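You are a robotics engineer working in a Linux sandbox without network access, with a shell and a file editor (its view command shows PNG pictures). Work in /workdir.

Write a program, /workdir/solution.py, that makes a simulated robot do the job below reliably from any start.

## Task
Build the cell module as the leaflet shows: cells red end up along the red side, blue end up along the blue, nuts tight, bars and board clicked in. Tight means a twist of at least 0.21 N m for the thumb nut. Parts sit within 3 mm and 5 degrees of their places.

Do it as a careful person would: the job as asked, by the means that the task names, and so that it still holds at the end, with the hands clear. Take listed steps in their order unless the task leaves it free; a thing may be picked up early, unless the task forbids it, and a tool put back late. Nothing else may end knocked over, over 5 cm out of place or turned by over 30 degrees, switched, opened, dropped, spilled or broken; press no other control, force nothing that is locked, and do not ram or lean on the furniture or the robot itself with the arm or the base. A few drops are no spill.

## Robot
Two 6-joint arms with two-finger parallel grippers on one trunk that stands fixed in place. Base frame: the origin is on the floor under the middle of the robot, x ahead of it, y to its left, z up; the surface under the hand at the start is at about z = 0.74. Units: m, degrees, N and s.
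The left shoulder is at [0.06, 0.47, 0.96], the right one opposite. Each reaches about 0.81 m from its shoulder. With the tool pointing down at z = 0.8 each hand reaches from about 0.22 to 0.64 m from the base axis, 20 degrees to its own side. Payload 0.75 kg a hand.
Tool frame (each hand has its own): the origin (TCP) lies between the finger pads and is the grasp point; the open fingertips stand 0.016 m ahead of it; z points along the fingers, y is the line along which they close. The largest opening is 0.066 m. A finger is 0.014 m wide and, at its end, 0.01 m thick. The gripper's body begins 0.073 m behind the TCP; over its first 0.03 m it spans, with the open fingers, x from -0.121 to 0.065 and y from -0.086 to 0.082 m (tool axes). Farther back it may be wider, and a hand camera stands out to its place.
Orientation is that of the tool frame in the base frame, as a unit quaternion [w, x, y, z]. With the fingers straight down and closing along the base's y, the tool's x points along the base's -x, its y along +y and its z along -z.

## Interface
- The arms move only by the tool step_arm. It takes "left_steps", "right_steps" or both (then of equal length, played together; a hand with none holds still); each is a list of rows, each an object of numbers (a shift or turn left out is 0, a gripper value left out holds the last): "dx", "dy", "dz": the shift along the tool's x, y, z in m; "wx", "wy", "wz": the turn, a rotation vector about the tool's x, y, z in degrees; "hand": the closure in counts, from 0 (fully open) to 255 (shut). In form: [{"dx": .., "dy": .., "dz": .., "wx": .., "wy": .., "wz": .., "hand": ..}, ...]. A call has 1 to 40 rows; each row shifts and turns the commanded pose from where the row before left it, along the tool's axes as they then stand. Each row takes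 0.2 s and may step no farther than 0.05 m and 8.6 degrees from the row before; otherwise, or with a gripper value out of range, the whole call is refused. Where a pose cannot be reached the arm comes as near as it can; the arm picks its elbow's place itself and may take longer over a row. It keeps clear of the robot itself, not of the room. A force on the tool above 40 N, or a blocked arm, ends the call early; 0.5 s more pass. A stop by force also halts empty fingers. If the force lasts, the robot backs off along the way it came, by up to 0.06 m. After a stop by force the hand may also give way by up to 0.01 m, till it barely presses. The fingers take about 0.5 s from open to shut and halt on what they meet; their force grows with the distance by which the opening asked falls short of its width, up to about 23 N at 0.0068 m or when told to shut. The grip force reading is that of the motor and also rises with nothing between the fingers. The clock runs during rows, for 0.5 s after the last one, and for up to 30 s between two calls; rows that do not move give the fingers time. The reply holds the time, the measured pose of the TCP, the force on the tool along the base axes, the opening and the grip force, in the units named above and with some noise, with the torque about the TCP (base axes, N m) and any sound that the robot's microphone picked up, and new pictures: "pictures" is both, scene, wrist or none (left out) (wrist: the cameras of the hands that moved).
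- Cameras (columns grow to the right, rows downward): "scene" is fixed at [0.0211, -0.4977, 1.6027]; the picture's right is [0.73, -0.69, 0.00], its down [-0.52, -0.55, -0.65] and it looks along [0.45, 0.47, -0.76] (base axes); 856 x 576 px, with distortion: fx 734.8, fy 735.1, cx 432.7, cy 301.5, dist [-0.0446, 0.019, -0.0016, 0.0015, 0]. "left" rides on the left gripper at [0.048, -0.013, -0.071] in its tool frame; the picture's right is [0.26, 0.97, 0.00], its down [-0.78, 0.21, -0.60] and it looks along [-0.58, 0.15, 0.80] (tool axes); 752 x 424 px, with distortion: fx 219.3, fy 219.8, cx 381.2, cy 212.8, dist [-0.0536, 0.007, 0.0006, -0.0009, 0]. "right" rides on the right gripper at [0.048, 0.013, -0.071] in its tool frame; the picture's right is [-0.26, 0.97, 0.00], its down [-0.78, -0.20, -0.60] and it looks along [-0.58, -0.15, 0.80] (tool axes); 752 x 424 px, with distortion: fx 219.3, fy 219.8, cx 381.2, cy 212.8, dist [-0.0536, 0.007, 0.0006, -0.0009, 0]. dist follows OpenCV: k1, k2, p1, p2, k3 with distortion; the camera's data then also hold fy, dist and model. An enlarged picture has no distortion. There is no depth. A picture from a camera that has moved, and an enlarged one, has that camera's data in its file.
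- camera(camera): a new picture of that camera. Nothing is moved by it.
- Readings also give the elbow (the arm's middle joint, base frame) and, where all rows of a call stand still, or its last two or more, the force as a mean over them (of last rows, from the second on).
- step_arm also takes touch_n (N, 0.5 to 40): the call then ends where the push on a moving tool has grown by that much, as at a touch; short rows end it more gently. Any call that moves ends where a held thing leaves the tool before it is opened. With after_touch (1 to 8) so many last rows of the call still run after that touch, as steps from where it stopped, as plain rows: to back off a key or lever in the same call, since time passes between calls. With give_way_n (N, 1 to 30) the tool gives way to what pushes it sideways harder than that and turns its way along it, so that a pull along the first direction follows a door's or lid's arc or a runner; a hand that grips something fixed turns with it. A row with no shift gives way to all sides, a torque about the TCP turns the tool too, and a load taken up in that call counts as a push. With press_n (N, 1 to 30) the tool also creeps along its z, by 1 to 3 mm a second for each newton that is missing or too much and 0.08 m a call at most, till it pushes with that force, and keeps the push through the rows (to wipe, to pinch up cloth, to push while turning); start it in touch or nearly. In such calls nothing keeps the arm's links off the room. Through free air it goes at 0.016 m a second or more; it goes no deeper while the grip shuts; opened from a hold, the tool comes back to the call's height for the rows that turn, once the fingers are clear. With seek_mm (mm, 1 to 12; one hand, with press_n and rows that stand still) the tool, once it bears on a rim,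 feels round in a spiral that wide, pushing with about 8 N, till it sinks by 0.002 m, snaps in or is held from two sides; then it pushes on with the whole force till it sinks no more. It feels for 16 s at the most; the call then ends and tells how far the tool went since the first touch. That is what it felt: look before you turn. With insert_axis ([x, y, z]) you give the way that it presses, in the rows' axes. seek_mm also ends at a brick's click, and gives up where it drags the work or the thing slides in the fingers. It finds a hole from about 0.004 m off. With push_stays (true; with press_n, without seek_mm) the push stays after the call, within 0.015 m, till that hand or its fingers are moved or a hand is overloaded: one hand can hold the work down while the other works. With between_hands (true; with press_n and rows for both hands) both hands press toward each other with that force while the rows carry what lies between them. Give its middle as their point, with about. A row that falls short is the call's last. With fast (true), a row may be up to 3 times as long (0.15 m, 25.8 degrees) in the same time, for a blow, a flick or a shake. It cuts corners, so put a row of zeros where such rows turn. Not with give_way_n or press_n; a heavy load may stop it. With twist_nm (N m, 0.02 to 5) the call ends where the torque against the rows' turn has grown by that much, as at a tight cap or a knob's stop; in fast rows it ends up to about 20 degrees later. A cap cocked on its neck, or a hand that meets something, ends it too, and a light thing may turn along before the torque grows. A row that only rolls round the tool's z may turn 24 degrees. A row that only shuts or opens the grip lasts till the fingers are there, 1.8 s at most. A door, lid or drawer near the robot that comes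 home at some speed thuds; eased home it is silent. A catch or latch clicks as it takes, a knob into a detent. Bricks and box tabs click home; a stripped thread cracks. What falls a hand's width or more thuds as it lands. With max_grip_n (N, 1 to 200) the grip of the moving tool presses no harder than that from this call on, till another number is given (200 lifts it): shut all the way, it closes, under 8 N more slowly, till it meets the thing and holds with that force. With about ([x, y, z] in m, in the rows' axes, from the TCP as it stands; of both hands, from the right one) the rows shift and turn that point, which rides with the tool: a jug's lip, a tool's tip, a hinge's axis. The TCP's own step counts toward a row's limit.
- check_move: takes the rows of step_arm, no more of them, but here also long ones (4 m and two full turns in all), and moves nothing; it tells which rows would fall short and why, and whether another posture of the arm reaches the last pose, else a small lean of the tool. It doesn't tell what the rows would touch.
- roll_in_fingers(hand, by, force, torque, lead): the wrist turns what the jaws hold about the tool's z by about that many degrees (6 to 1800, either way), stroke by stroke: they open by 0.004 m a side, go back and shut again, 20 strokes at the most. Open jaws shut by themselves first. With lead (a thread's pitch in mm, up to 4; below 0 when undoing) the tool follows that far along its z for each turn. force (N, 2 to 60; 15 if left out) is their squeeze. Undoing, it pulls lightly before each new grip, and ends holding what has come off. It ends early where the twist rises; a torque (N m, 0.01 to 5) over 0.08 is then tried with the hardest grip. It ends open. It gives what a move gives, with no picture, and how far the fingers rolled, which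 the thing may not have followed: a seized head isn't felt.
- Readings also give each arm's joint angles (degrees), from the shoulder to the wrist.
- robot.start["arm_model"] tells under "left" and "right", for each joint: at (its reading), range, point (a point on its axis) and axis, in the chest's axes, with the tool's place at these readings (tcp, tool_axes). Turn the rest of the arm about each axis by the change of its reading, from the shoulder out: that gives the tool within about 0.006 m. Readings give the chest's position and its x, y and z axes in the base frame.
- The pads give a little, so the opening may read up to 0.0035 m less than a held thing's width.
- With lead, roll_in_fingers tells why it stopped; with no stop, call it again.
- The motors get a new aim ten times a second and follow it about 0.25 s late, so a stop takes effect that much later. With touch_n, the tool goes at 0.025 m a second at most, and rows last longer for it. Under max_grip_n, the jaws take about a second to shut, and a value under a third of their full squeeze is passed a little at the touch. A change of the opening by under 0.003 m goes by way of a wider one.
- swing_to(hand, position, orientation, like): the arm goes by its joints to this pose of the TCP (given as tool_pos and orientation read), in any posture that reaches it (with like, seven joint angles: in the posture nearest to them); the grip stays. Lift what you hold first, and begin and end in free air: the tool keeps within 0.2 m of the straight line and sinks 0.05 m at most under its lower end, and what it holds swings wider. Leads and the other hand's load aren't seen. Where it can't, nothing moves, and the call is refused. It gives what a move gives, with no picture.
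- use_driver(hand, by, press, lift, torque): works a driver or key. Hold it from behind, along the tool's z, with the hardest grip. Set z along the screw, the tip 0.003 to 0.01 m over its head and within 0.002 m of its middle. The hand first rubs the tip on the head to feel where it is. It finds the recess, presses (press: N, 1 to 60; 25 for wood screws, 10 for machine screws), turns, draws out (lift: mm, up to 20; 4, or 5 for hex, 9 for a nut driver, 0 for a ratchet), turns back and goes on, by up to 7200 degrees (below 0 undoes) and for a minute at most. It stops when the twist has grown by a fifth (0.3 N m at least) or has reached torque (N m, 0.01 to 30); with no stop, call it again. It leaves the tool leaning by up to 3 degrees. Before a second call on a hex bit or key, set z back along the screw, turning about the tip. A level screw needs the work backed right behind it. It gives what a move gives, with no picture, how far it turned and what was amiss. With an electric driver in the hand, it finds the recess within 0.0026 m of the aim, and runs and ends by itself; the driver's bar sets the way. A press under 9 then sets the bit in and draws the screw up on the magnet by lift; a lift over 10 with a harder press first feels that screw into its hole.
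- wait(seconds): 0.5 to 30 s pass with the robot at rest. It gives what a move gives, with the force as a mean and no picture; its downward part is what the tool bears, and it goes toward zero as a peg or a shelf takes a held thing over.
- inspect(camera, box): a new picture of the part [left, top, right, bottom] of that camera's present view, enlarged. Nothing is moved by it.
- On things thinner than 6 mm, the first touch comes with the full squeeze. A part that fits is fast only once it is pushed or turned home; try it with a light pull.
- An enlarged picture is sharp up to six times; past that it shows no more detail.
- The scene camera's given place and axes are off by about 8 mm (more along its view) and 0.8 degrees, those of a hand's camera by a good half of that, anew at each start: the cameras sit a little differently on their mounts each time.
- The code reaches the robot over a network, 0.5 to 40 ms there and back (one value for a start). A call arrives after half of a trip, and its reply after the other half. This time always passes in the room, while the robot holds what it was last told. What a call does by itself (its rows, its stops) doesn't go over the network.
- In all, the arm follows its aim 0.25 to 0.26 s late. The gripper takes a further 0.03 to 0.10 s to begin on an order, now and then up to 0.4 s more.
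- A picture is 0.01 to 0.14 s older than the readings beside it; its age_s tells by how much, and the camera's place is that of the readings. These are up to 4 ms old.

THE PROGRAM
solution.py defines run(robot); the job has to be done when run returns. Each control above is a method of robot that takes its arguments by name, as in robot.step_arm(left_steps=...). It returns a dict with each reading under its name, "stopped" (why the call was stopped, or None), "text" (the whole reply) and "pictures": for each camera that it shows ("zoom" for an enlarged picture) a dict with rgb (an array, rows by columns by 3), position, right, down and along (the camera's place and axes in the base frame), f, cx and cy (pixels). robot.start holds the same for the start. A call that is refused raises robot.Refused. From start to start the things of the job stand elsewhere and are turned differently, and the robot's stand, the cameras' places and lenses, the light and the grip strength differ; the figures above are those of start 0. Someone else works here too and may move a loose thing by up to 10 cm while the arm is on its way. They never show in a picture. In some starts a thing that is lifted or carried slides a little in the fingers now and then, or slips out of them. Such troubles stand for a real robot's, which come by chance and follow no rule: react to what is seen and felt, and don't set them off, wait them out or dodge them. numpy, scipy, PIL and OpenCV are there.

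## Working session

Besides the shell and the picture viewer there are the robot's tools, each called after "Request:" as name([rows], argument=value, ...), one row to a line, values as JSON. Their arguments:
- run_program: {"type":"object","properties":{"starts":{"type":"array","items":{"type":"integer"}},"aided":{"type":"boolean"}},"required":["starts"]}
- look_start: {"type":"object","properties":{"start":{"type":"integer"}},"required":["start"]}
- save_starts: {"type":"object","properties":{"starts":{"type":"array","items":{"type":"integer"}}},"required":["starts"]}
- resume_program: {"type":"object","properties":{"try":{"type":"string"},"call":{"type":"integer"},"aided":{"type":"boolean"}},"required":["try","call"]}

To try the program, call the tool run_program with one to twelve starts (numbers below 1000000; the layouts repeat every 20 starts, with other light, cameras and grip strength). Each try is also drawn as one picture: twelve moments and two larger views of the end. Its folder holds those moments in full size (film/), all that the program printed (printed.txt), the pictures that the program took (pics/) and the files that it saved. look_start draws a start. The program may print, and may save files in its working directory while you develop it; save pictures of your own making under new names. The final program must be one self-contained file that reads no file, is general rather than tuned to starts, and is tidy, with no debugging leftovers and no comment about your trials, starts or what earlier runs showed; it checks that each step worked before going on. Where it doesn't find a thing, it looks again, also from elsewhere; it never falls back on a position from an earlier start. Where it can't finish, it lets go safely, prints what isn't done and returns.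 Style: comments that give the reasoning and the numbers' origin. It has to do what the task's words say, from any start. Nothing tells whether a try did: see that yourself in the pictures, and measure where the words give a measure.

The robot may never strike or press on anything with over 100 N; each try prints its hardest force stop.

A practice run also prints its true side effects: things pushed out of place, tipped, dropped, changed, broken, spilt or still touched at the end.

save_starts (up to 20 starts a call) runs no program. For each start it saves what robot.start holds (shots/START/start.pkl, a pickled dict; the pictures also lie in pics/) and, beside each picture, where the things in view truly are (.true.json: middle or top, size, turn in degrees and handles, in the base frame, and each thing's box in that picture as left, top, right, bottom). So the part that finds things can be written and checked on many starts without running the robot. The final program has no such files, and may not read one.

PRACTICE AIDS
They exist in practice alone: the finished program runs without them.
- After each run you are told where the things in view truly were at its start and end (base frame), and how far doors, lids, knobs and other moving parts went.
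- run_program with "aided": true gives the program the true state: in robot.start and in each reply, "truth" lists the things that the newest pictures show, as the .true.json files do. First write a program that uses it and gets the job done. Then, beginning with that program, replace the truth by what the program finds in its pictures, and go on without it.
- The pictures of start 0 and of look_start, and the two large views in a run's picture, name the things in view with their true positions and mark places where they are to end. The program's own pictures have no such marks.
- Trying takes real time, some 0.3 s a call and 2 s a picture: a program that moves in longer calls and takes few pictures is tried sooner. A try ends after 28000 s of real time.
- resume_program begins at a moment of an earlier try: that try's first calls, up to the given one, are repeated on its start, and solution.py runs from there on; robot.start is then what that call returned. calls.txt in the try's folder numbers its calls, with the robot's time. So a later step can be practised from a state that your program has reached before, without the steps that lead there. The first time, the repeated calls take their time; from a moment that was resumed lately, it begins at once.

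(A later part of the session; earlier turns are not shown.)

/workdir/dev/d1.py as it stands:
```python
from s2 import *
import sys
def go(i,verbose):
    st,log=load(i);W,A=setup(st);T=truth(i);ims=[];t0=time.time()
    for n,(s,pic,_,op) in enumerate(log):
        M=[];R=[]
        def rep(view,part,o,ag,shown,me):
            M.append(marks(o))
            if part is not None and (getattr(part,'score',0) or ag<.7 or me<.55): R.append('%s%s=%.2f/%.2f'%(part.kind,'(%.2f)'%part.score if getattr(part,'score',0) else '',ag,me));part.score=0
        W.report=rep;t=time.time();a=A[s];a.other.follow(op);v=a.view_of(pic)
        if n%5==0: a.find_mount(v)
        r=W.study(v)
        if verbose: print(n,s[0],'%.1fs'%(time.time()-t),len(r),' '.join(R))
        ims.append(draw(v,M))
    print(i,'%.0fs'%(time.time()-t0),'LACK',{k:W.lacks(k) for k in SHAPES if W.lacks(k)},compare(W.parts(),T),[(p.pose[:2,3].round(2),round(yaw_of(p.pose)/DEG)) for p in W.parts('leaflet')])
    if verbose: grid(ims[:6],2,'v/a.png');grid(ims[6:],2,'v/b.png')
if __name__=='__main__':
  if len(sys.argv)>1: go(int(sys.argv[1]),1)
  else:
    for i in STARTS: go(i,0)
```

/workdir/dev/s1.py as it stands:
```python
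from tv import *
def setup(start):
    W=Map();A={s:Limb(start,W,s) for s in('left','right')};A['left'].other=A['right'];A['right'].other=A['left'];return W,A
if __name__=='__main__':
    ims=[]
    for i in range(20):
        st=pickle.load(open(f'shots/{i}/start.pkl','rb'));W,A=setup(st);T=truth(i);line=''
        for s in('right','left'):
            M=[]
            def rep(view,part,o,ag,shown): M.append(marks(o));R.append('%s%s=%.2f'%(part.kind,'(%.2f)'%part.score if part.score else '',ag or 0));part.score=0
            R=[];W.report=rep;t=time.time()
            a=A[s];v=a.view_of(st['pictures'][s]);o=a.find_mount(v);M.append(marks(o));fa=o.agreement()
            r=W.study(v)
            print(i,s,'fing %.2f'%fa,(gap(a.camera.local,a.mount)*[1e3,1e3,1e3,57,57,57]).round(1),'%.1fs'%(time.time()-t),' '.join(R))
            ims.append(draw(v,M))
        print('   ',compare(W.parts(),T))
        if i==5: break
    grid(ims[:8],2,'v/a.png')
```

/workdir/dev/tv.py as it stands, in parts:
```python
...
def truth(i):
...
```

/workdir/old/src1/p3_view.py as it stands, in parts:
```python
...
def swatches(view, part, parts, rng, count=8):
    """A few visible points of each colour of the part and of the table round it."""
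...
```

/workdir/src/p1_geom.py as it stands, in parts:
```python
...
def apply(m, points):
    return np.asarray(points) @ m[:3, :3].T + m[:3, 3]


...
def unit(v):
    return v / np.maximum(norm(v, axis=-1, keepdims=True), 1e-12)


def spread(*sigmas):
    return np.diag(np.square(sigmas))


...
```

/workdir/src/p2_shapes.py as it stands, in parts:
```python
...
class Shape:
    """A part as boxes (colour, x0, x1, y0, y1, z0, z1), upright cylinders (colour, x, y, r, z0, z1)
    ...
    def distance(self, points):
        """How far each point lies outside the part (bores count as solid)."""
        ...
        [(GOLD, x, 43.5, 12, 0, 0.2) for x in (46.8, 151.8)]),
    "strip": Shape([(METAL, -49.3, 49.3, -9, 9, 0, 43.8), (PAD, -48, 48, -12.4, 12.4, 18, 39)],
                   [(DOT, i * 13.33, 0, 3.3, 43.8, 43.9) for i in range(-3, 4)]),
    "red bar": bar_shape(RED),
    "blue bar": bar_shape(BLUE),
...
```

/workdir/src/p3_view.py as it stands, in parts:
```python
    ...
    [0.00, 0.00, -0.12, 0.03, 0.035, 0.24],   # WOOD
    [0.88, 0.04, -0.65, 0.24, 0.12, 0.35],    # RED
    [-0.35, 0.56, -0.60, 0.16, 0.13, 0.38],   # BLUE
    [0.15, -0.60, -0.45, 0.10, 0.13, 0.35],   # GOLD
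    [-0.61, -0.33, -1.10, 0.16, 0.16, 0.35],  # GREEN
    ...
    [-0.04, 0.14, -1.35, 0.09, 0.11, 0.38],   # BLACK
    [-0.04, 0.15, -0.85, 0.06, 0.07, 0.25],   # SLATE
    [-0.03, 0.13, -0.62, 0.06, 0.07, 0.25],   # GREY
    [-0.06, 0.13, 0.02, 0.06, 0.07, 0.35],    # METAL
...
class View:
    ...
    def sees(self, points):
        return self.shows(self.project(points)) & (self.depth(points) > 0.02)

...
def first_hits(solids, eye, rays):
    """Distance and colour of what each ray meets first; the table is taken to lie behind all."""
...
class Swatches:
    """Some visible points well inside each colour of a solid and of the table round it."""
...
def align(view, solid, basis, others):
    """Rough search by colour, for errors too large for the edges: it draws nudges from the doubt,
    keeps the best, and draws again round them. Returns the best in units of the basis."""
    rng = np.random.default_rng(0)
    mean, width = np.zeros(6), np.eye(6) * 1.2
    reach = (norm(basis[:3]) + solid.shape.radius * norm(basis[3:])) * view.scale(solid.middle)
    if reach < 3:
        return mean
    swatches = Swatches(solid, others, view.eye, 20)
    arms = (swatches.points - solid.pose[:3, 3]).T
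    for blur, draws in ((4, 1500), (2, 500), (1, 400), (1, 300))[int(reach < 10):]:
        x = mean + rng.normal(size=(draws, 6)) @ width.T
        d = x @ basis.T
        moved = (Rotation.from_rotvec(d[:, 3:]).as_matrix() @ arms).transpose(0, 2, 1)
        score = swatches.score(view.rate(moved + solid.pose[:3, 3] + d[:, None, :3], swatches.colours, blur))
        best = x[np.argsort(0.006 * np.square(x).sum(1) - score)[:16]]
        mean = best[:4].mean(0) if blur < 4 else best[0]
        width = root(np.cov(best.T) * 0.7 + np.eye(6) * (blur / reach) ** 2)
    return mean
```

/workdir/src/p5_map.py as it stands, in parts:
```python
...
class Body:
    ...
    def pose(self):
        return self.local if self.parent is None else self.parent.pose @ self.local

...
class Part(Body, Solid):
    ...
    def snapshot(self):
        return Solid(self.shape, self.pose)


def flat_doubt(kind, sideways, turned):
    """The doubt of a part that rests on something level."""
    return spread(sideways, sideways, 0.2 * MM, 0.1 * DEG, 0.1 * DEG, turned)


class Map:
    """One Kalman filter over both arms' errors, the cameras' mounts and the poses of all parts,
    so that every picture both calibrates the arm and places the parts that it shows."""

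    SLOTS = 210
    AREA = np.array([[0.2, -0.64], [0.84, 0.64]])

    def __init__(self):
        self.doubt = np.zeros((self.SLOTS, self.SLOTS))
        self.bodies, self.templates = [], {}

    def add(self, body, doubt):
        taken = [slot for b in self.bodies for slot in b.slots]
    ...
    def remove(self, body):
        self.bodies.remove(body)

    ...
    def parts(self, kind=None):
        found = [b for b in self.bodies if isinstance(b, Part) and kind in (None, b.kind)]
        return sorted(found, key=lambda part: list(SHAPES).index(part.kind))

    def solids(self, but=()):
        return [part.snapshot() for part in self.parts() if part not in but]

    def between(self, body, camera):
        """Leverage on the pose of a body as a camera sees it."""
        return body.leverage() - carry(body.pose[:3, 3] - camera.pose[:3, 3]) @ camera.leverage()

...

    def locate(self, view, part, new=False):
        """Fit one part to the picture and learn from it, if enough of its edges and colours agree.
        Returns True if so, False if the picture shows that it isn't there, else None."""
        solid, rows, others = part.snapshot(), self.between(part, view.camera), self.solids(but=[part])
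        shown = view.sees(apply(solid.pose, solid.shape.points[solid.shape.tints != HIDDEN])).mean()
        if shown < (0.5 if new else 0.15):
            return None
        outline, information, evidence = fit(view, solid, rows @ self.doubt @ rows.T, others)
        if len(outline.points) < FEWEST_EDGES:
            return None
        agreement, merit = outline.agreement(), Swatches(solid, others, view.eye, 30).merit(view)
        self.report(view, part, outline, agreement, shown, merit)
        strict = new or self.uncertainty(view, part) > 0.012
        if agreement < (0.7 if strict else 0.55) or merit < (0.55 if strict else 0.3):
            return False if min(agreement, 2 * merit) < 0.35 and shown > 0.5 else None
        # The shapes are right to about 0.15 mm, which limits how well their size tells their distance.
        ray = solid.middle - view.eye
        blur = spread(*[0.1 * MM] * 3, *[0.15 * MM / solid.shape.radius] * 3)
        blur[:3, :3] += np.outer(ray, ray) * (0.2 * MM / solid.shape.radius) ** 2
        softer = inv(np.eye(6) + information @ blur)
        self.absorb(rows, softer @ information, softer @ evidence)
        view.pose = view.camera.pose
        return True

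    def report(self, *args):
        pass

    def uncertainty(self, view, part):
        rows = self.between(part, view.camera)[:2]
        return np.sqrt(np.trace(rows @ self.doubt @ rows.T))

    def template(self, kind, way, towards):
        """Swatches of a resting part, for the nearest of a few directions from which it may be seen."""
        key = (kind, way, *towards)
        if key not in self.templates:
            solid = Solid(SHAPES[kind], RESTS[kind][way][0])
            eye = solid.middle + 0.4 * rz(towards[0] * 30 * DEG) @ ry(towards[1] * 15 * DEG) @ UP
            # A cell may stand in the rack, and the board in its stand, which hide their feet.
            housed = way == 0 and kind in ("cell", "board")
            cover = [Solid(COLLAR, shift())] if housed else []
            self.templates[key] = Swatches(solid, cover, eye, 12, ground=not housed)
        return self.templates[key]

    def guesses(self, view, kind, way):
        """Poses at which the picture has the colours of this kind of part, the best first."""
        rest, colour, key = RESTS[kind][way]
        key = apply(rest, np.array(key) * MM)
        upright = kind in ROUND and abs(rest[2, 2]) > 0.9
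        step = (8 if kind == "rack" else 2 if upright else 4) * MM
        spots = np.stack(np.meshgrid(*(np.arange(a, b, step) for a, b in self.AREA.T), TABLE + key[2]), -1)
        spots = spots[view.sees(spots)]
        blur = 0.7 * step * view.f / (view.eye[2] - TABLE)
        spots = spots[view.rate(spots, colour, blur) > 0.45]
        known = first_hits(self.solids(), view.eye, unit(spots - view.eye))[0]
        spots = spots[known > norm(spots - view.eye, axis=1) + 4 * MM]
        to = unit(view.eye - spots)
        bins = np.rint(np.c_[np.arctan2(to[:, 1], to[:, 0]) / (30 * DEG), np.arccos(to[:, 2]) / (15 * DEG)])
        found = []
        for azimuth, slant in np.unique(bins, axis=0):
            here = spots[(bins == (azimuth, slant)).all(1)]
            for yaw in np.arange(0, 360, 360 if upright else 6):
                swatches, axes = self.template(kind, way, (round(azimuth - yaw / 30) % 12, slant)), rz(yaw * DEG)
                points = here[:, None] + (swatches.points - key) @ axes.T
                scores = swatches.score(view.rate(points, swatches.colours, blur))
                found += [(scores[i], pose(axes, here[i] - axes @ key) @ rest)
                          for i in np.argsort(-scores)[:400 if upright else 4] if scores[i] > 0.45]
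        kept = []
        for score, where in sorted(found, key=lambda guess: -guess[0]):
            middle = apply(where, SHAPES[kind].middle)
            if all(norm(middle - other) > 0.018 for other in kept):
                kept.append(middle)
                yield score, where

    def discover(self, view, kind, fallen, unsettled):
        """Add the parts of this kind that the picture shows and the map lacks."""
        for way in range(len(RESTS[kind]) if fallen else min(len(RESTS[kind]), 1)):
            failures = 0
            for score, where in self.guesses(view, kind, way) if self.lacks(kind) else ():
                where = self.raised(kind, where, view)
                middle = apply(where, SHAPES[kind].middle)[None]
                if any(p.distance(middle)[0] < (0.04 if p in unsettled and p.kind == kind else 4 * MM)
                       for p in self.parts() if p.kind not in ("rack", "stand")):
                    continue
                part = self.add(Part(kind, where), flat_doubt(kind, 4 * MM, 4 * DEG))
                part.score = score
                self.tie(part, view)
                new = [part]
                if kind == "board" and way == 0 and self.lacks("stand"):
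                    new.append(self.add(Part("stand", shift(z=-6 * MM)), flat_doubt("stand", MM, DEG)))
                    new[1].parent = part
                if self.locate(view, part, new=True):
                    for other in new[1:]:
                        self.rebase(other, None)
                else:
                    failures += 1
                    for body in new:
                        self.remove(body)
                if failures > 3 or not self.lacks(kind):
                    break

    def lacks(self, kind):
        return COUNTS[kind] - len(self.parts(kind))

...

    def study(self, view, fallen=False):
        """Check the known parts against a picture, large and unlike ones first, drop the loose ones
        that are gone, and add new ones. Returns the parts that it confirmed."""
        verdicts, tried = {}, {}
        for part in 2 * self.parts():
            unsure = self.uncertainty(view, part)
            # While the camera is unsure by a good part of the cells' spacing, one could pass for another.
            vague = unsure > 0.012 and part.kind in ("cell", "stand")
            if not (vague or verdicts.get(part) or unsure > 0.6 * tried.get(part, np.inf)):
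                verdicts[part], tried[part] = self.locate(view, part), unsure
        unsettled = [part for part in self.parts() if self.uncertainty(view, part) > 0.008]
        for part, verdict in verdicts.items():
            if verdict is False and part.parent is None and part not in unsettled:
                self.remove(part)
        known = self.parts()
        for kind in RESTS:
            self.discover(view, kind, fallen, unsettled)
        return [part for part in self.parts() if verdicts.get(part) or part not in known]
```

View /workdir/v/b.png

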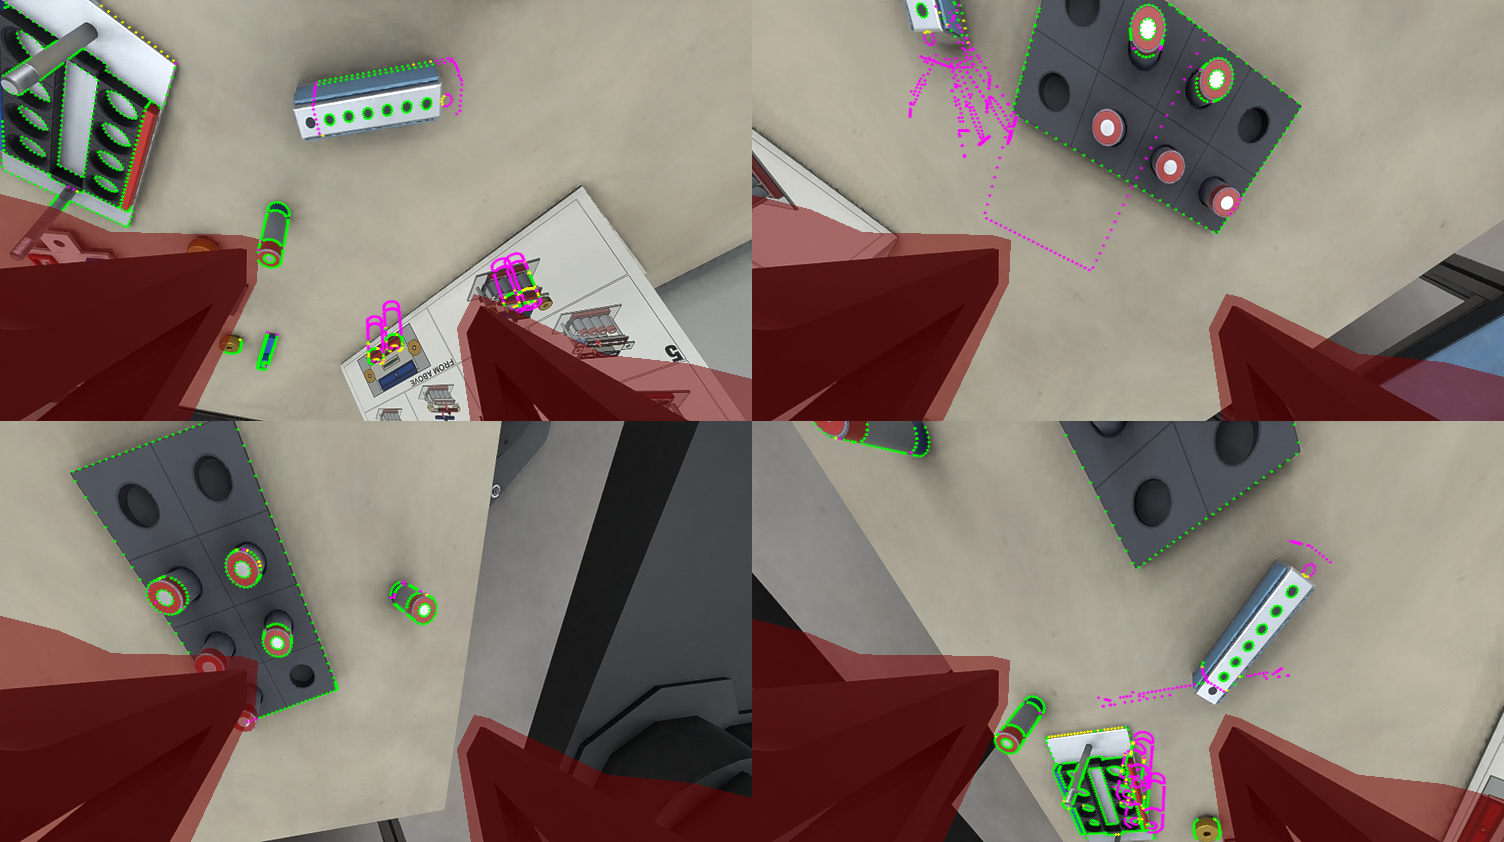

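```bash
cd /workdir && cat > dev/ed.py <<'E'
def sub(f,a,b,n=1):
    f=f if '/' in f or f.endswith('.py') else __import__('glob').glob(f'/workdir/src/{f}*.py')[0]
    s=open(f).read();assert s.count(a)==n,(f,a,s.count(a));open(f,'w').write(s.replace(a,b))
def cut(f,a,b,new):
    f=f if '/' in f or f.endswith('.py') else __import__('glob').glob(f'/workdir/src/{f}*.py')[0]
    s=open(f).read();assert s.count(a)==1,(f,a,s.count(a));i=s.index(a);j=s.index(b,i+1) if b else len(s);open(f,'w').write(s[:i]+new+s[j:])
E
PYTHONPATH=dev python - <<'E'
from ed import *
cut('p2','    "strip": Shape','    "red bar": bar','''    "strip": Shape([(METAL, -49.3, 49.3, -9, 9, 0, 43.8)] + [(PAD, -48, 48, s * 9, s * 12.4, 18, 39) for s in SIDES],
                   [(DOT if abs(i) == 3 else HIDDEN, i * 13.33, 0, 3.3, 43.8, 43.9) for i in range(-3, 4)]),
''')
sub('p3','[-0.04, 0.15, -0.85, 0.06, 0.07, 0.25],   # SLATE','[-0.05, 0.15, -0.80, 0.06, 0.07, 0.32],   # SLATE')
sub('p3','[-0.03, 0.13, -0.62, 0.06, 0.07, 0.25],   # GREY','[-0.05, 0.14, -0.72, 0.06, 0.07, 0.36],   # GREY')
sub('p3','[0.88, 0.04, -0.65, 0.24, 0.12, 0.35],    # RED','[0.82, 0.05, -0.58, 0.25, 0.10, 0.38],    # RED')
sub('p3','Swatches(solid, others, view.eye, 20)','Swatches(solid, others, view.eye, 30)')
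sub('p5','''        known = first_hits(self.solids(), view.eye, unit(spots - view.eye))[0]
        spots = spots[known > norm(spots - view.eye, axis=1) + 4 * MM]
''','''        depth, behind = first_hits(self.solids(), view.eye, unit(spots - view.eye))
        spots = spots[(depth > norm(spots - view.eye, axis=1) + 4 * MM) & (behind != colour) & (behind != HIDDEN)]
''')
sub('p5','''                points = here[:, None]''','''                if colour not in swatches.colours:
                    continue
                points = here[:, None]''')
sub('p5','flat_doubt(kind, 4 * MM, 4 * DEG))','flat_doubt(kind, 5 * MM, 4 * DEG))')
sub('p5','(0.5 if new else 0.15)','(0.6 if new else 0.15)')
sub('p5','(0.7 if strict else 0.55)','(0.75 if strict else 0.55)')
sub('p5','failures > 3','failures > 4')
E
export OMP_NUM_THREADS=1; python dev/d1.py 0;  python dev/d1.py
```

```text
0 r 7.1s 8 holder(0.97)=0.99/0.99 top(0.49)=0.04/0.27 rack(0.87)=0.19/0.74 rack(0.84)=0.09/0.48 rack(0.83)=0.33/0.77 strip(0.95)=0.66/0.81 strip(0.93)=0.75/0.81 strip(0.78)=0.81/0.85 red bar(0.79)=0.19/0.56 red bar(0.76)=0.24/0.50 red bar(0.75)=0.65/0.69 red bar(0.75)=0.24/0.50 red bar(0.71)=0.25/0.59 blue bar(0.99)=1.00/0.99 board(1.01)=0.97/1.01 nut(0.96)=0.95/1.01 nut(0.89)=1.00/0.99 cell(0.87)=1.00/0.95 cell(0.56)=0.25/0.28
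1 r 3.8s 4 strip=0.27/0.78 nut=0.67/0.95 top(0.68)=0.26/0.46 top(0.65)=0.07/0.41 top(0.64)=0.20/0.43 top(0.64)=0.08/0.39 top(0.63)=0.12/0.46 rack(0.80)=0.03/0.42 rack(0.79)=0.12/0.59 rack(0.79)=0.03/0.42 leaflet(0.97)=0.78/0.82 red bar(0.81)=0.03/0.36 red bar(0.80)=0.04/0.33 red bar(0.69)=0.07/0.33 cell(0.70)=0.04/0.34 cell(0.69)=0.12/0.17 cell(0.69)=0.15/0.30 cell(0.64)=0.12/0.30
2 r 2.1s 5 leaflet=0.69/0.83 top(0.53)=0.11/0.67 top(0.47)=0.01/0.23 rack(0.75)=0.43/0.69 rack(0.74)=0.16/0.78 rack(0.74)=0.27/0.51 red bar(1.00)=0.74/0.95 red bar(0.99)=0.96/1.00
3 r 1.8s 6 top(0.91)=0.99/0.98 rack(0.83)=0.05/0.72 rack(0.82)=0.03/0.85 rack(0.81)=0.01/0.74 rack(0.81)=0.01/0.73
4 r 2.3s 7 rack(0.79)=0.12/0.51 cell(0.74)=0.16/0.28 cell(0.71)=0.24/0.30 cell(0.67)=0.18/0.29 cell(0.66)=0.19/0.29 cell(0.59)=0.94/0.87 cell(0.57)=0.16/0.68
5 l 2.7s 10 strip=0.44/0.80 rack(0.89)=0.05/0.72 rack(0.88)=0.97/0.94 cell(0.79)=1.00/0.96 cell(0.75)=0.11/0.62 cell(0.57)=0.91/0.98 cell(0.51)=0.17/0.33 cell(0.50)=0.51/0.90 cell(0.48)=0.23/0.38 cell(0.47)=0.28/0.35
6 l 1.1s 6 strip=0.45/0.73 cell(0.64)=0.22/0.30 cell(0.61)=0.08/0.26 cell(0.61)=0.17/0.30 cell(0.60)=0.24/0.29 cell(0.53)=0.13/0.27
7 l 0.8s 5 strip=0.15/0.47 cell(0.70)=1.00/0.94 cell(0.60)=0.98/0.97 cell(0.60)=0.94/0.87
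8 l 0.8s 6 cell(0.80)=0.91/0.76
9 l 0.9s 5 strip=0.37/0.76
0 24s LACK {} holder:1.4 top:1.8 rack:2.1 strip:25.6 red bar:2.2 blue bar:1.8 board:1.6 stand:1.5 nut:1.6 nut:1.4 cell:1.5 cell:1.5 cell:1.6 cell:2.1 cell:2.5 cell:1.3 cell:2.1 cell:2.0 | gauge 2.4mm 0.04deg [(array([ 0.73, -0.05]), -93)]
0 26s LACK {} holder:1.4 top:1.8 rack:2.1 strip:25.6 red bar:2.2 blue bar:1.8 board:1.6 stand:1.5 nut:1.6 nut:1.4 cell:1.5 cell:1.5 cell:1.6 cell:2.1 cell:2.5 cell:1.3 cell:2.1 cell:2.0 | gauge 2.4mm 0.04deg [(array([ 0.73, -0.05]), -93)]
2 17s LACK {} holder:0.7 top:0.7 rack:0.6 strip:0.2 red bar:0.5 blue bar:0.8 board:0.5 stand:0.3 nut:0.2 nut:0.5 cell:0.7 cell:0.3 cell:0.7 cell:0.6 cell:0.7 cell:0.7 cell:0.8 cell:0.8 | gauge 0.4mm 0.19deg [(array([ 0.74, -0.05]), -92)]
3 17s LACK {} holder:0.2 top:0.6 rack:49.5 strip:0.3 red bar:0.4 blue bar:0.6 board:0.6 stand:0.6 nut:0.4 nut:0.7 cell:0.6 cell:0.3 cell:0.6 cell:0.4 cell:0.8 cell:0.3 cell:0.3 cell:0.4 | gauge 12.1mm 1.82deg [(array([ 0.69, -0.03]), -91)]
6 20s LACK {} holder:0.4 top:0.9 rack:0.2 strip:1.4 red bar:0.9 blue bar:0.4 board:0.3 stand:0.2 nut:0.7 nut:0.5 cell:0.5 cell:0.6 cell:0.6 cell:0.4 cell:0.4 cell:0.6 cell:0.5 cell:0.5 | gauge 5.4mm 0.94deg [(array([ 0.73, -0.12]), -102)]
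9 22s LACK {} holder:0.5 top:0.7 rack:50.1 strip:0.4 red bar:0.8 blue bar:0.9 board:0.5 stand:0.5 nut:0.2 nut:0.5 cell:0.5 cell:0.6 cell:0.4 cell:0.8 cell:0.3 cell:0.8 cell:0.7 cell:0.8 | gauge 11.8mm -1.87deg [(array([0.65, 0.01]), -99)]
13 29s LACK {'rack': 1, 'cell': 3} holder:1.0 top:1.8 strip:0.4 red bar:0.7 blue bar:1.0 board:0.2 stand:0.2 nut:1.0 nut:0.6 cell:0.5 cell:0.6 cell:0.4 cell:0.6 cell:1.6 | gauge 9.7mm -0.88deg [(array([ 0.74, -0.06]), -90)]
15 26s LACK {'red bar': 1} holder:0.1 top:0.5 rack:0.9 strip:1.0 blue bar:0.3 board:1.0 stand:0.6 nut:0.4 nut:0.5 cell:0.5 cell:0.4 cell:0.6 cell:1.0 cell:0.6 cell:0.3 cell:0.1 cell:0.3 | gauge 7.6mm -0.79deg [(array([ 0.66, -0.11]), -85)]
18 20s LACK {} holder:0.2 top:0.9 rack:0.6 strip:0.4 red bar:0.5 blue bar:0.2 board:0.7 stand:0.7 nut:0.2 nut:0.6 cell:0.8 cell:0.9 cell:0.5 cell:0.4 cell:0.4 cell:0.3 cell:0.2 cell:0.4 | gauge 6.4mm 0.71deg [(array([ 0.71, -0.05]), -84)]
```

```bash
cd /workdir && export OMP_NUM_THREADS=1; python dev/d1.py 15 | cut -c1-420; python - <<'E'
import sys;sys.path.insert(0,'dev')
from s2 import *
print([(p.kind,p.pose[:2,3]) for p in truth(15) if p.kind=='red bar'],[(p.kind,p.pose[:2,3]) for p in truth(13) if p.kind in('rack','cell')])
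E
cp v/a.png v/c.png; python dev/d1.py 13 | cut -c1-420
```

```text
0 r 10.5s 7 holder(0.95)=0.99/0.95 top(0.63)=0.05/0.49 top(0.58)=0.01/0.31 top(0.58)=0.11/0.50 rack(0.67)=0.16/0.48 rack(0.66)=0.09/0.52 rack(0.64)=0.01/0.45 leaflet(0.69)=0.86/0.91 strip(0.59)=0.12/0.28 strip(0.51)=0.03/0.40 strip(0.48)=0.09/0.23 strip(0.47)=0.04/0.31 strip(0.46)=0.03/0.32 red bar(0.88)=0.81/0.88 blue bar(1.01)=0.93/0.99 nut(0.97)=1.00/0.96 nut(0.94)=1.00/0.97 cell(0.80)=0.90/0.87 cell(0.69)=0.22/0.
1 r 3.5s 6 nut=0.62/0.60 cell=0.48/0.91 top(0.65)=0.18/0.62 top(0.63)=0.08/0.70 top(0.62)=0.29/0.69 top(0.61)=0.35/0.73 top(0.59)=0.64/0.81 rack(0.77)=0.00/0.47 rack(0.75)=0.00/0.57 rack(0.75)=0.05/0.50 rack(0.74)=0.03/0.58 strip(0.93)=0.94/0.95 board(1.00)=0.82/0.98 cell(0.73)=0.10/0.18 cell(0.71)=0.11/0.19 cell(0.69)=0.12/0.19
2 r 2.9s 3 red bar=0.38/0.89 top(0.68)=0.30/0.74 top(0.65)=0.30/0.57 top(0.61)=0.29/0.62 rack(0.72)=0.07/0.56 rack(0.69)=0.01/0.49 cell(0.67)=0.10/0.22 cell(0.61)=0.16/0.17 cell(0.51)=0.06/0.22 cell(0.48)=0.22/0.30
3 r 2.7s 3 red bar=0.33/0.93 red bar=0.33/0.93 top(0.96)=0.96/0.94 rack(0.70)=0.01/0.59 rack(0.70)=0.00/0.68 rack(0.70)=0.01/0.61 rack(0.69)=0.01/0.54 rack(0.68)=0.00/0.62 red bar(0.91)=0.32/0.86 red bar(0.75)=0.27/0.81 red bar(0.72)=0.19/0.66 red bar(0.69)=0.07/0.45 red bar(0.64)=0.19/0.73 cell(0.46)=0.11/0.20
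4 r 3.3s 7 leaflet=0.66/0.89 nut=0.45/0.62 rack(0.81)=0.12/0.64 rack(0.80)=0.18/0.55 rack(0.80)=0.11/0.45 rack(0.76)=0.12/0.46 rack(0.76)=0.04/0.50 red bar(0.76)=0.04/0.33 red bar(0.65)=0.00/0.35 red bar(0.64)=0.24/0.43 red bar(0.64)=0.17/0.40 red bar(0.63)=0.07/0.35 cell(0.69)=0.04/0.34 cell(0.69)=0.00/0.25 cell(0.68)=0.20/0.33 cell(0.66)=0.21/0.34 cell(0.49)=0.11/0.29
5 l 3.0s 14 rack(0.94)=0.97/0.94 red bar(0.81)=0.12/0.54 red bar(0.81)=0.15/0.57 red bar(0.79)=0.08/0.37 red bar(0.72)=0.12/0.55 red bar(0.71)=0.29/0.59 cell(0.77)=0.99/0.96 cell(0.71)=0.95/0.94 cell(0.70)=1.00/0.86 cell(0.70)=1.00/0.95 cell(0.59)=0.97/0.94 cell(0.57)=0.85/0.95 cell(0.55)=0.29/0.38 cell(0.53)=0.90/0.95
6 l 1.1s 7 red bar(0.70)=0.71/0.71 red bar(0.64)=0.03/0.34
7 l 0.9s 2 cell=0.70/0.94 red bar(0.64)=0.04/0.37 red bar(0.61)=0.04/0.36 red bar(0.60)=0.02/0.34 red bar(0.55)=0.03/0.34
8 l 1.1s 5 red bar(0.65)=0.11/0.36 red bar(0.62)=0.06/0.36 red bar(0.60)=0.06/0.36 red bar(0.58)=0.03/0.37 red bar(0.57)=0.06/0.37
9 l 1.3s 9 red bar(0.66)=0.50/0.81 red bar(0.64)=0.03/0.35 red bar(0.63)=0.08/0.35
15 31s LACK {'red bar': 1} holder:0.1 top:0.5 rack:0.9 strip:1.0 blue bar:0.3 board:1.0 stand:0.6 nut:0.4 nut:0.5 cell:0.5 cell:0.4 cell:0.6 cell:1.0 cell:0.6 cell:0.3 cell:0.1 cell:0.3 | gauge 7.6mm -0.79deg [(array([ 0.66, -0.11]), -85)]
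[('red bar', array([ 0.542, -0.372]))] [('cell', array([0.408, 0.387])), ('cell', array([0.402, 0.275])), ('cell', array([0.402, 0.225])), ('cell', array([0.402, 0.175])), ('cell', array([0.585, 0.328])), ('cell', array([0.457, 0.275])), ('cell', array([0.457, 0.225])), ('cell', array([0.532, 0.048])), ('rack', array([0.4295, 0.2   ]))]
0 r 8.9s 8 holder(0.70)=0.99/0.99 top(0.58)=0.46/0.64 rack(0.88)=0.24/0.53 rack(0.88)=0.19/0.53 rack(0.82)=0.29/0.55 rack(0.82)=0.17/0.54 rack(0.81)=0.00/0.60 leaflet(0.46)=0.11/0.31 strip(1.00)=0.83/0.96 red bar(1.01)=0.97/0.98 blue bar(0.93)=0.95/0.97 board(0.68)=0.07/0.45 board(0.62)=0.10/0.47 nut(0.97)=0.86/1.01 nut(0.93)=1.00/0.98 cell(0.96)=0.42/0.38 cell(0.93)=0.98/0.96 cell(0.60)=0.22/0.27 cell(0.52)=0.98/0.9
1 r 5.5s 11 top(0.67)=0.18/0.43 top(0.66)=0.14/0.42 top(0.66)=0.07/0.41 top(0.65)=0.07/0.40 top(0.62)=0.08/0.46 rack(0.83)=0.13/0.56 rack(0.80)=0.14/0.63 rack(0.80)=0.06/0.42 rack(0.80)=0.11/0.54 rack(0.79)=0.02/0.41 leaflet(0.97)=0.89/0.83 board(1.00)=0.97/0.94 cell(0.68)=0.11/0.17 cell(0.67)=0.22/0.17 cell(0.67)=0.07/0.34 cell(0.62)=0.18/0.33 cell(0.59)=0.06/0.22
2 r 2.0s 3 top(0.65)=0.30/0.46 rack(0.76)=0.03/0.72 rack(0.76)=0.04/0.48 rack(0.76)=0.14/0.77 cell(0.51)=0.08/0.28 cell(0.46)=0.11/0.25
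3 r 1.9s 2 top(0.97)=0.99/0.97 rack(0.85)=0.01/0.62 rack(0.83)=0.03/0.60 rack(0.82)=0.04/0.61 rack(0.81)=0.03/0.78 rack(0.81)=0.00/0.76
4 r 2.3s 9 strip=0.39/0.72 rack(0.90)=0.10/0.52 cell(0.56)=0.15/0.73 cell(0.50)=0.09/0.73 cell(0.49)=0.88/0.88 cell(0.46)=0.06/0.23
5 l 2.9s 6 rack(0.92)=0.05/0.82 rack(0.89)=0.11/0.71 rack(0.89)=0.12/0.58 rack(0.88)=0.03/0.74 rack(0.87)=0.06/0.75 cell(0.79)=0.40/0.50 cell(0.74)=0.05/0.27 cell(0.69)=0.04/0.26 cell(0.65)=0.13/0.19 cell(0.59)=0.33/0.19
6 l 2.6s 11 rack(0.86)=0.07/0.60 rack(0.84)=0.02/0.55 rack(0.78)=0.01/0.46 rack(0.77)=0.12/0.56 rack(0.76)=0.02/0.55 cell(0.61)=0.20/0.30 cell(0.58)=0.10/0.38 cell(0.58)=0.10/0.38
7 l 1.6s 2 rack(0.92)=0.03/0.77 rack(0.91)=0.00/0.73 rack(0.87)=0.01/0.80 cell(0.84)=0.88/0.80 cell(0.70)=0.81/0.66 cell(0.66)=0.40/0.38
8 l 2.3s 1 rack(0.98)=0.04/0.78 rack(0.95)=0.13/0.83 rack(0.94)=0.06/0.63 rack(0.92)=0.06/0.70 rack(0.92)=0.03/0.72 cell(0.63)=0.58/0.37 cell(0.45)=0.93/0.28
9 l 2.8s 4 rack(0.93)=0.03/0.75 rack(0.92)=0.06/0.79 rack(0.91)=0.20/0.60 rack(0.91)=0.11/0.62 cell(0.94)=0.42/0.37 cell(0.87)=0.38/0.43 cell(0.86)=0.36/0.37 cell(0.63)=0.26/0.29 cell(0.60)=0.16/0.39
13 33s LACK {'rack': 1, 'cell': 3} holder:1.0 top:1.8 strip:0.4 red bar:0.7 blue bar:1.0 board:0.2 stand:0.2 nut:1.0 nut:0.6 cell:0.5 cell:0.6 cell:0.4 cell:0.6 cell:1.6 | gauge 9.7mm -0.88deg [(array([ 0.74, -0.06]), -90)]
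```

View /workdir/v/c.png

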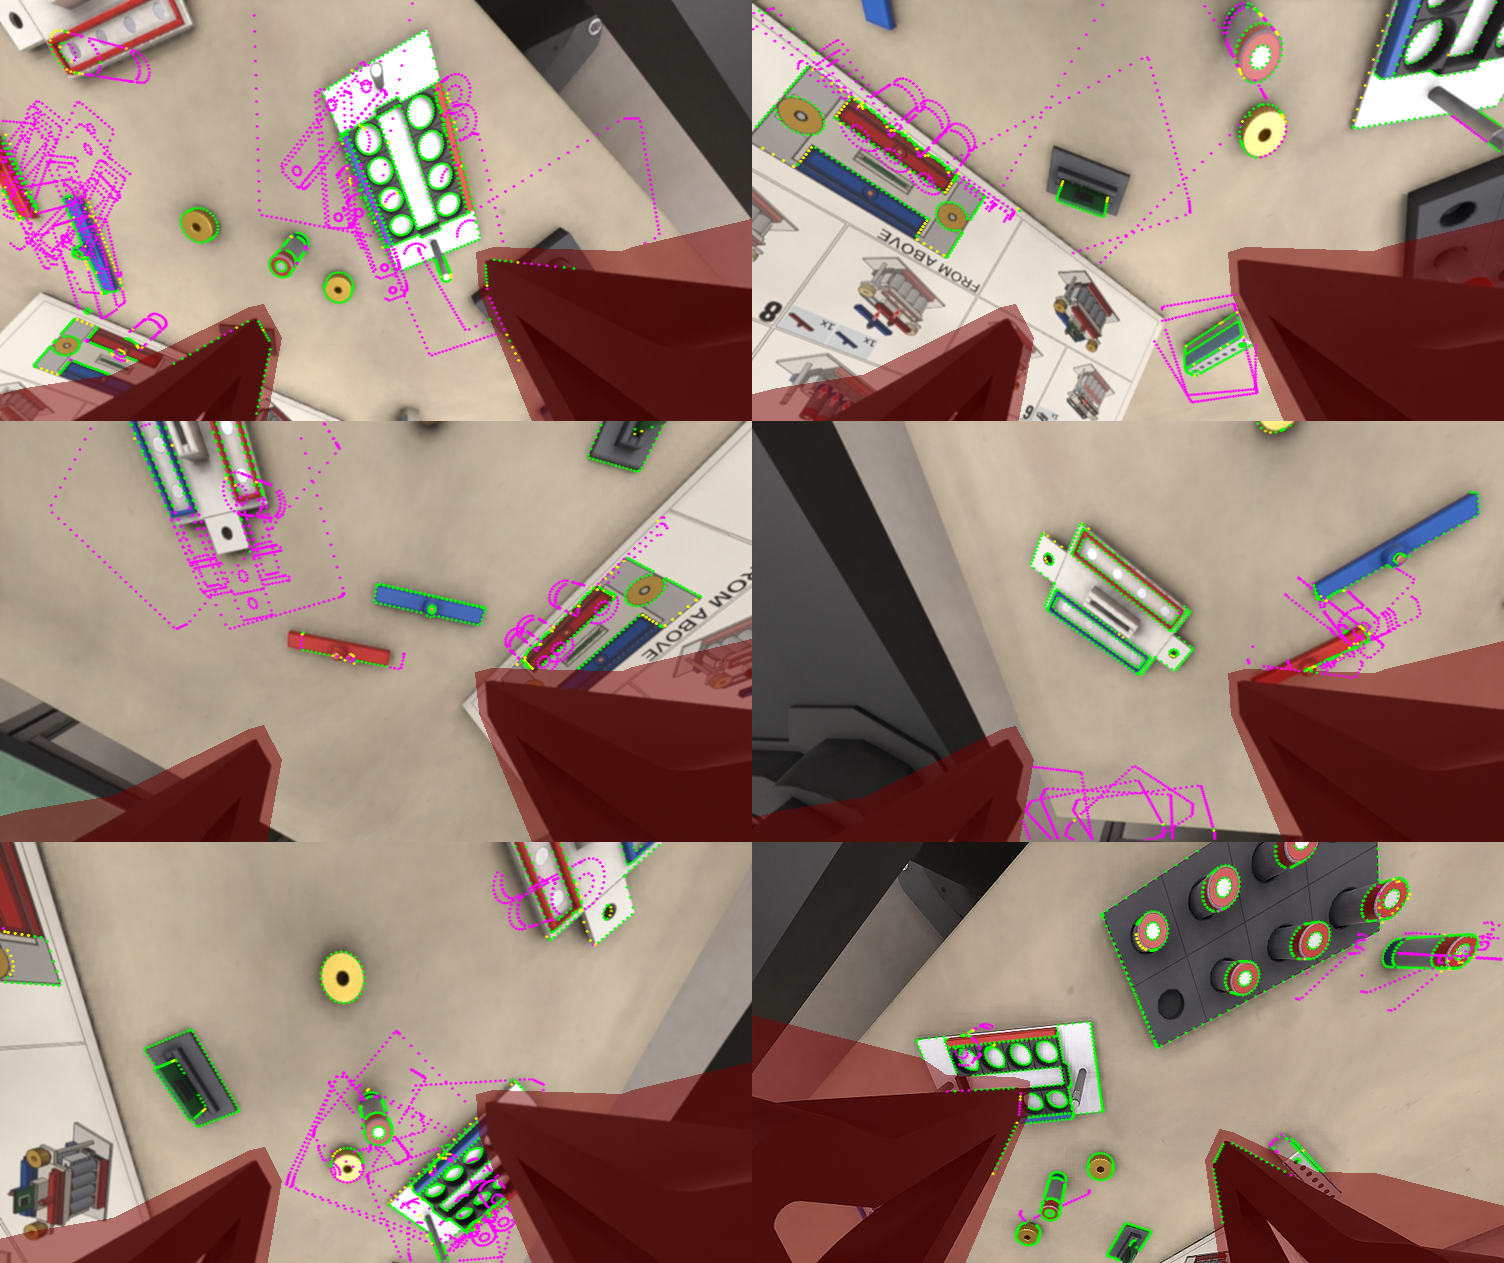

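View /workdir/v/b.png

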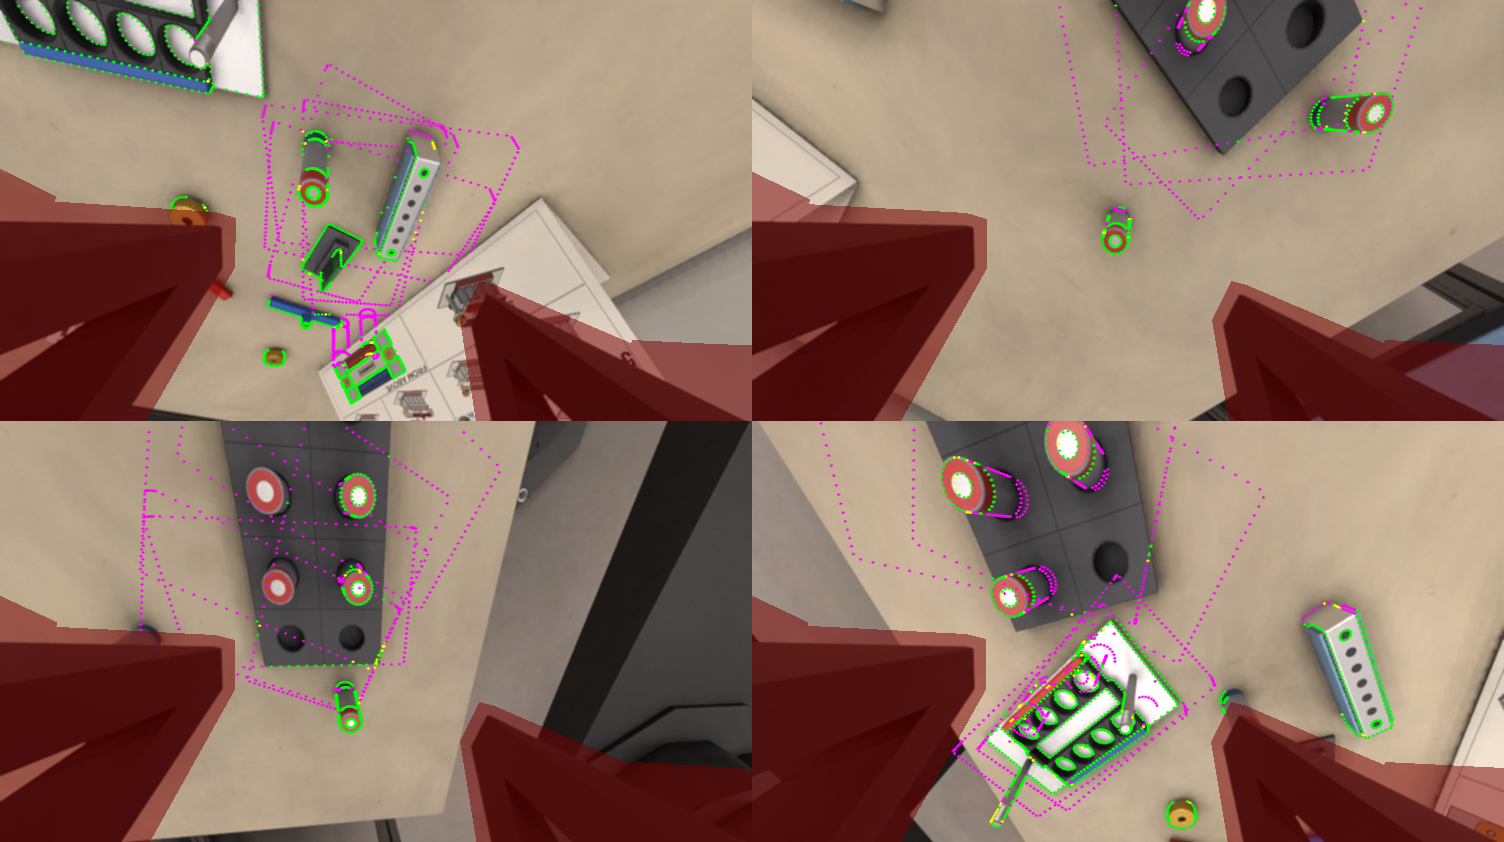

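```bash
cd /workdir && PYTHONPATH=dev python - <<'E'
from ed import *
sub('p3','[0.15, -0.60, -0.45, 0.10, 0.13, 0.35],   # GOLD','[0.11, -0.58, -0.28, 0.10, 0.16, 0.40],   # GOLD')
sub('p5','blur = 0.7 * step * view.f','blur = min(step, 3 * MM) * 0.8 * view.f')
sub('p5','Swatches(solid, cover, eye, 12, ground=not housed)','Swatches(solid, cover, eye, 36 if kind == "rack" else 16, ground=not housed)')
cut('p5','    def locate','        ray = solid.middle - view.eye','''    def locate(self, view, part, new=False):
        """Fit one part to the picture and learn from it, if enough of its edges and colours agree.
        Says whether it is THERE, GONE, DOUBTFUL or, with too little of it in view, UNSEEN."""
        solid, rows, others = part.snapshot(), self.between(part, view.camera), self.solids(but=[part])
        shown = view.sees(apply(solid.pose, solid.shape.points[solid.shape.tints != HIDDEN])).mean()
        if shown < (0.15 if not new else 0.55 if solid.shape.radius > 0.08 else 0.8):
            return UNSEEN
        leeway = spread(*[0.5 * MM] * 3, *[0.3 * DEG] * 3)
        outline, information, evidence = fit(view, solid, rows @ self.doubt @ rows.T + leeway, others)
        if len(outline.points) < FEWEST_EDGES:
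            return UNSEEN
        agreement, merit = outline.agreement(), Swatches(solid, others, view.eye, 30).merit(view)
        self.report(view, part, outline, agreement, shown, merit)
        strict = new or self.uncertainty(view, part) > 0.012
        if agreement < (0.75 if strict else 0.6) or merit < (0.55 if strict else 0.35):
            return UNSEEN if shown < 0.5 else GONE if agreement < 0.35 and merit < 0.4 else DOUBTFUL
        # The shapes are right to about 0.15 mm, which limits how well their size tells their distance.
''')
sub('p5','''        softer = inv(np.eye(6) + information @ blur)''','''        softer = inv(np.eye(6) + information @ blur * (400 if part.kind == "leaflet" else 1))''')
sub('p5','''        view.pose = view.camera.pose
        return True''','''        view.pose = view.camera.pose
        return THERE''')
sub('p5','class Map:','UNSEEN, GONE, DOUBTFUL, THERE = range(4)\n\n\nclass Map:')
sub('p5','SLOTS = 210','SLOTS = 240')
sub('p5','self.bodies, self.templates = [], {}','self.bodies, self.suspects, self.templates = [], [], {}')
sub('p5','if isinstance(b, Part) and kind in (None, b.kind)]','if isinstance(b, Part) and kind in (None, b.kind) and b not in self.suspects]')
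sub('p5','if self.locate(view, part, new=True):','if self.locate(view, part, new=True) == THERE:')
cut('p5','    def study',None,'''    def study(self, view, fallen=False):
        """Check the known parts against a picture, large and unlike ones first, drop the loose ones
        that are gone, and add new ones. Returns the parts that it confirmed."""
        verdicts, tried = {}, {}
        for part in 2 * self.parts():
            unsure = self.uncertainty(view, part)
            # While the camera is unsure by a good part of the cells' spacing, one could pass for another.
            vague = unsure > 0.012 and part.kind in ("cell", "stand")
            if not (vague or verdicts.get(part) == THERE or unsure > 0.6 * tried.get(part, np.inf)):
                verdicts[part], tried[part] = self.locate(view, part), unsure
        known = self.parts()
        unsettled = [part for part in known if self.uncertainty(view, part) > 0.008]
        # A part that doesn't fit stands aside, so that it can be found anew if it was shifted or misread.
        self.suspects = [part for part in known if verdicts.get(part) in (GONE, DOUBTFUL) and part.parent is None
                         and (part.kind not in ROUND or part not in unsettled)][:8]
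        for kind in RESTS:
            self.discover(view, kind, fallen, unsettled)
        new = [part for part in self.parts() if part not in known]
        while self.suspects:
            part = self.suspects.pop()
            replaced = any(p.kind == part.kind and norm(p.middle - part.middle) < 0.02 for p in new)
            if replaced or self.lacks(part.kind) < 0 or verdicts[part] == GONE and part not in unsettled:
                self.remove(part)
        return new + [part for part in known if verdicts.get(part) == THERE]
''')
E
export OMP_NUM_THREADS=1; python dev/d1.py
```

```text
0 27s LACK {} holder:0.1 top:0.4 rack:0.2 strip:0.4 red bar:1.1 blue bar:0.5 board:0.6 stand:0.5 nut:0.4 nut:0.3 cell:0.3 cell:0.4 cell:0.8 cell:0.1 cell:0.3 cell:0.1 cell:0.6 cell:0.2 | gauge 0.4mm 0.08deg [(array([ 0.73, -0.05]), -93)]
2 25s LACK {} holder:0.6 top:1.0 rack:0.7 strip:0.3 red bar:0.6 blue bar:1.6 board:0.5 stand:0.4 nut:0.6 nut:0.5 cell:0.3 cell:0.7 cell:0.8 cell:0.5 cell:0.5 cell:0.5 cell:0.3 cell:0.6 | gauge 5.0mm 0.64deg [(array([ 0.74, -0.06]), -92)]
3 22s LACK {} holder:0.1 top:0.3 rack:49.6 strip:0.4 red bar:0.7 blue bar:0.6 board:0.5 stand:0.5 nut:0.4 nut:0.7 cell:0.4 cell:0.4 cell:0.8 cell:0.5 cell:0.4 cell:0.6 cell:0.4 cell:0.3 | gauge 9.4mm 1.61deg [(array([ 0.69, -0.02]), -91)]
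6 29s LACK {} holder:0.4 top:1.0 rack:0.3 strip:0.5 red bar:1.1 blue bar:0.6 board:0.4 stand:0.5 nut:0.6 nut:0.6 cell:0.4 cell:0.4 cell:0.6 cell:0.6 cell:0.6 cell:0.3 cell:0.4 cell:0.5 | gauge 0.3mm 0.15deg [(array([ 0.74, -0.12]), -101)]
9 26s LACK {} holder:0.2 top:454.4 rack:50.1 strip:0.2 red bar:1.0 blue bar:1.0 board:0.4 stand:0.6 nut:0.6 nut:0.1 cell:0.3 cell:0.3 cell:1.0 cell:0.5 cell:1.0 cell:0.9 cell:0.9 cell:0.9 | gauge 5.7mm -0.05deg [(array([ 0.65, -0.01]), -101)]
13 36s LACK {} holder:0.4 top:1.7 rack:50.3 strip:0.2 red bar:0.7 blue bar:0.9 board:0.2 stand:0.1 nut:1.2 nut:0.5 cell:0.5 cell:0.5 cell:0.3 cell:0.3 cell:0.3 cell:1.0 cell:0.2 cell:0.1 | gauge 6.7mm -0.53deg [(array([ 0.74, -0.07]), -91)]
15 31s LACK {} holder:0.2 top:0.3 rack:1.0 strip:0.8 red bar:0.2 blue bar:0.1 board:1.2 stand:1.0 nut:0.8 nut:0.5 cell:0.5 cell:0.4 cell:0.6 cell:0.5 cell:0.3 cell:0.4 cell:0.1 cell:1.1 | gauge 4.8mm 0.06deg [(array([ 0.66, -0.12]), -86)]
18 15s LACK {} holder:0.1 top:0.7 rack:0.9 strip:0.3 red bar:0.4 blue bar:0.2 board:0.6 stand:0.6 nut:0.5 nut:0.4 cell:0.8 cell:0.2 cell:0.8 cell:0.3 cell:0.3 cell:0.2 cell:0.3 cell:0.3 | gauge 4.5mm 0.46deg [(array([ 0.71, -0.05]), -84)]
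```

```bash
cd /workdir && export OMP_NUM_THREADS=1; python dev/d1.py 9 | grep -o '^[0-9] [lr]\|top[^ ]*\|leaflet[^ ]*' | tr '\n' ' '
```

```text
0 r top(0.49)=0.08/0.45 1 r top(0.67)=0.18/0.46 top(0.58)=0.20/0.46 top(0.58)=0.06/0.41 top(0.57)=0.07/0.47 top(0.55)=0.08/0.41 leaflet(0.96)=0.91/0.90 2 r top(0.63)=0.35/0.57 top(0.61)=0.37/0.61 top(0.55)=0.83/0.78 3 r 4 r top=0.41/0.59 leaflet=0.67/0.90 top(0.70)=0.31/0.54 top(0.62)=0.07/0.60 top(0.59)=0.00/0.23 5 l 6 l top=0.32/0.67 top(0.57)=0.40/0.49 top(0.55)=0.14/0.63 top(0.52)=0.43/0.58 top(0.51)=0.00/0.22 top(0.50)=0.30/0.73 7 l 8 l 9 l top=0.00/0.26 top:454.4 
```

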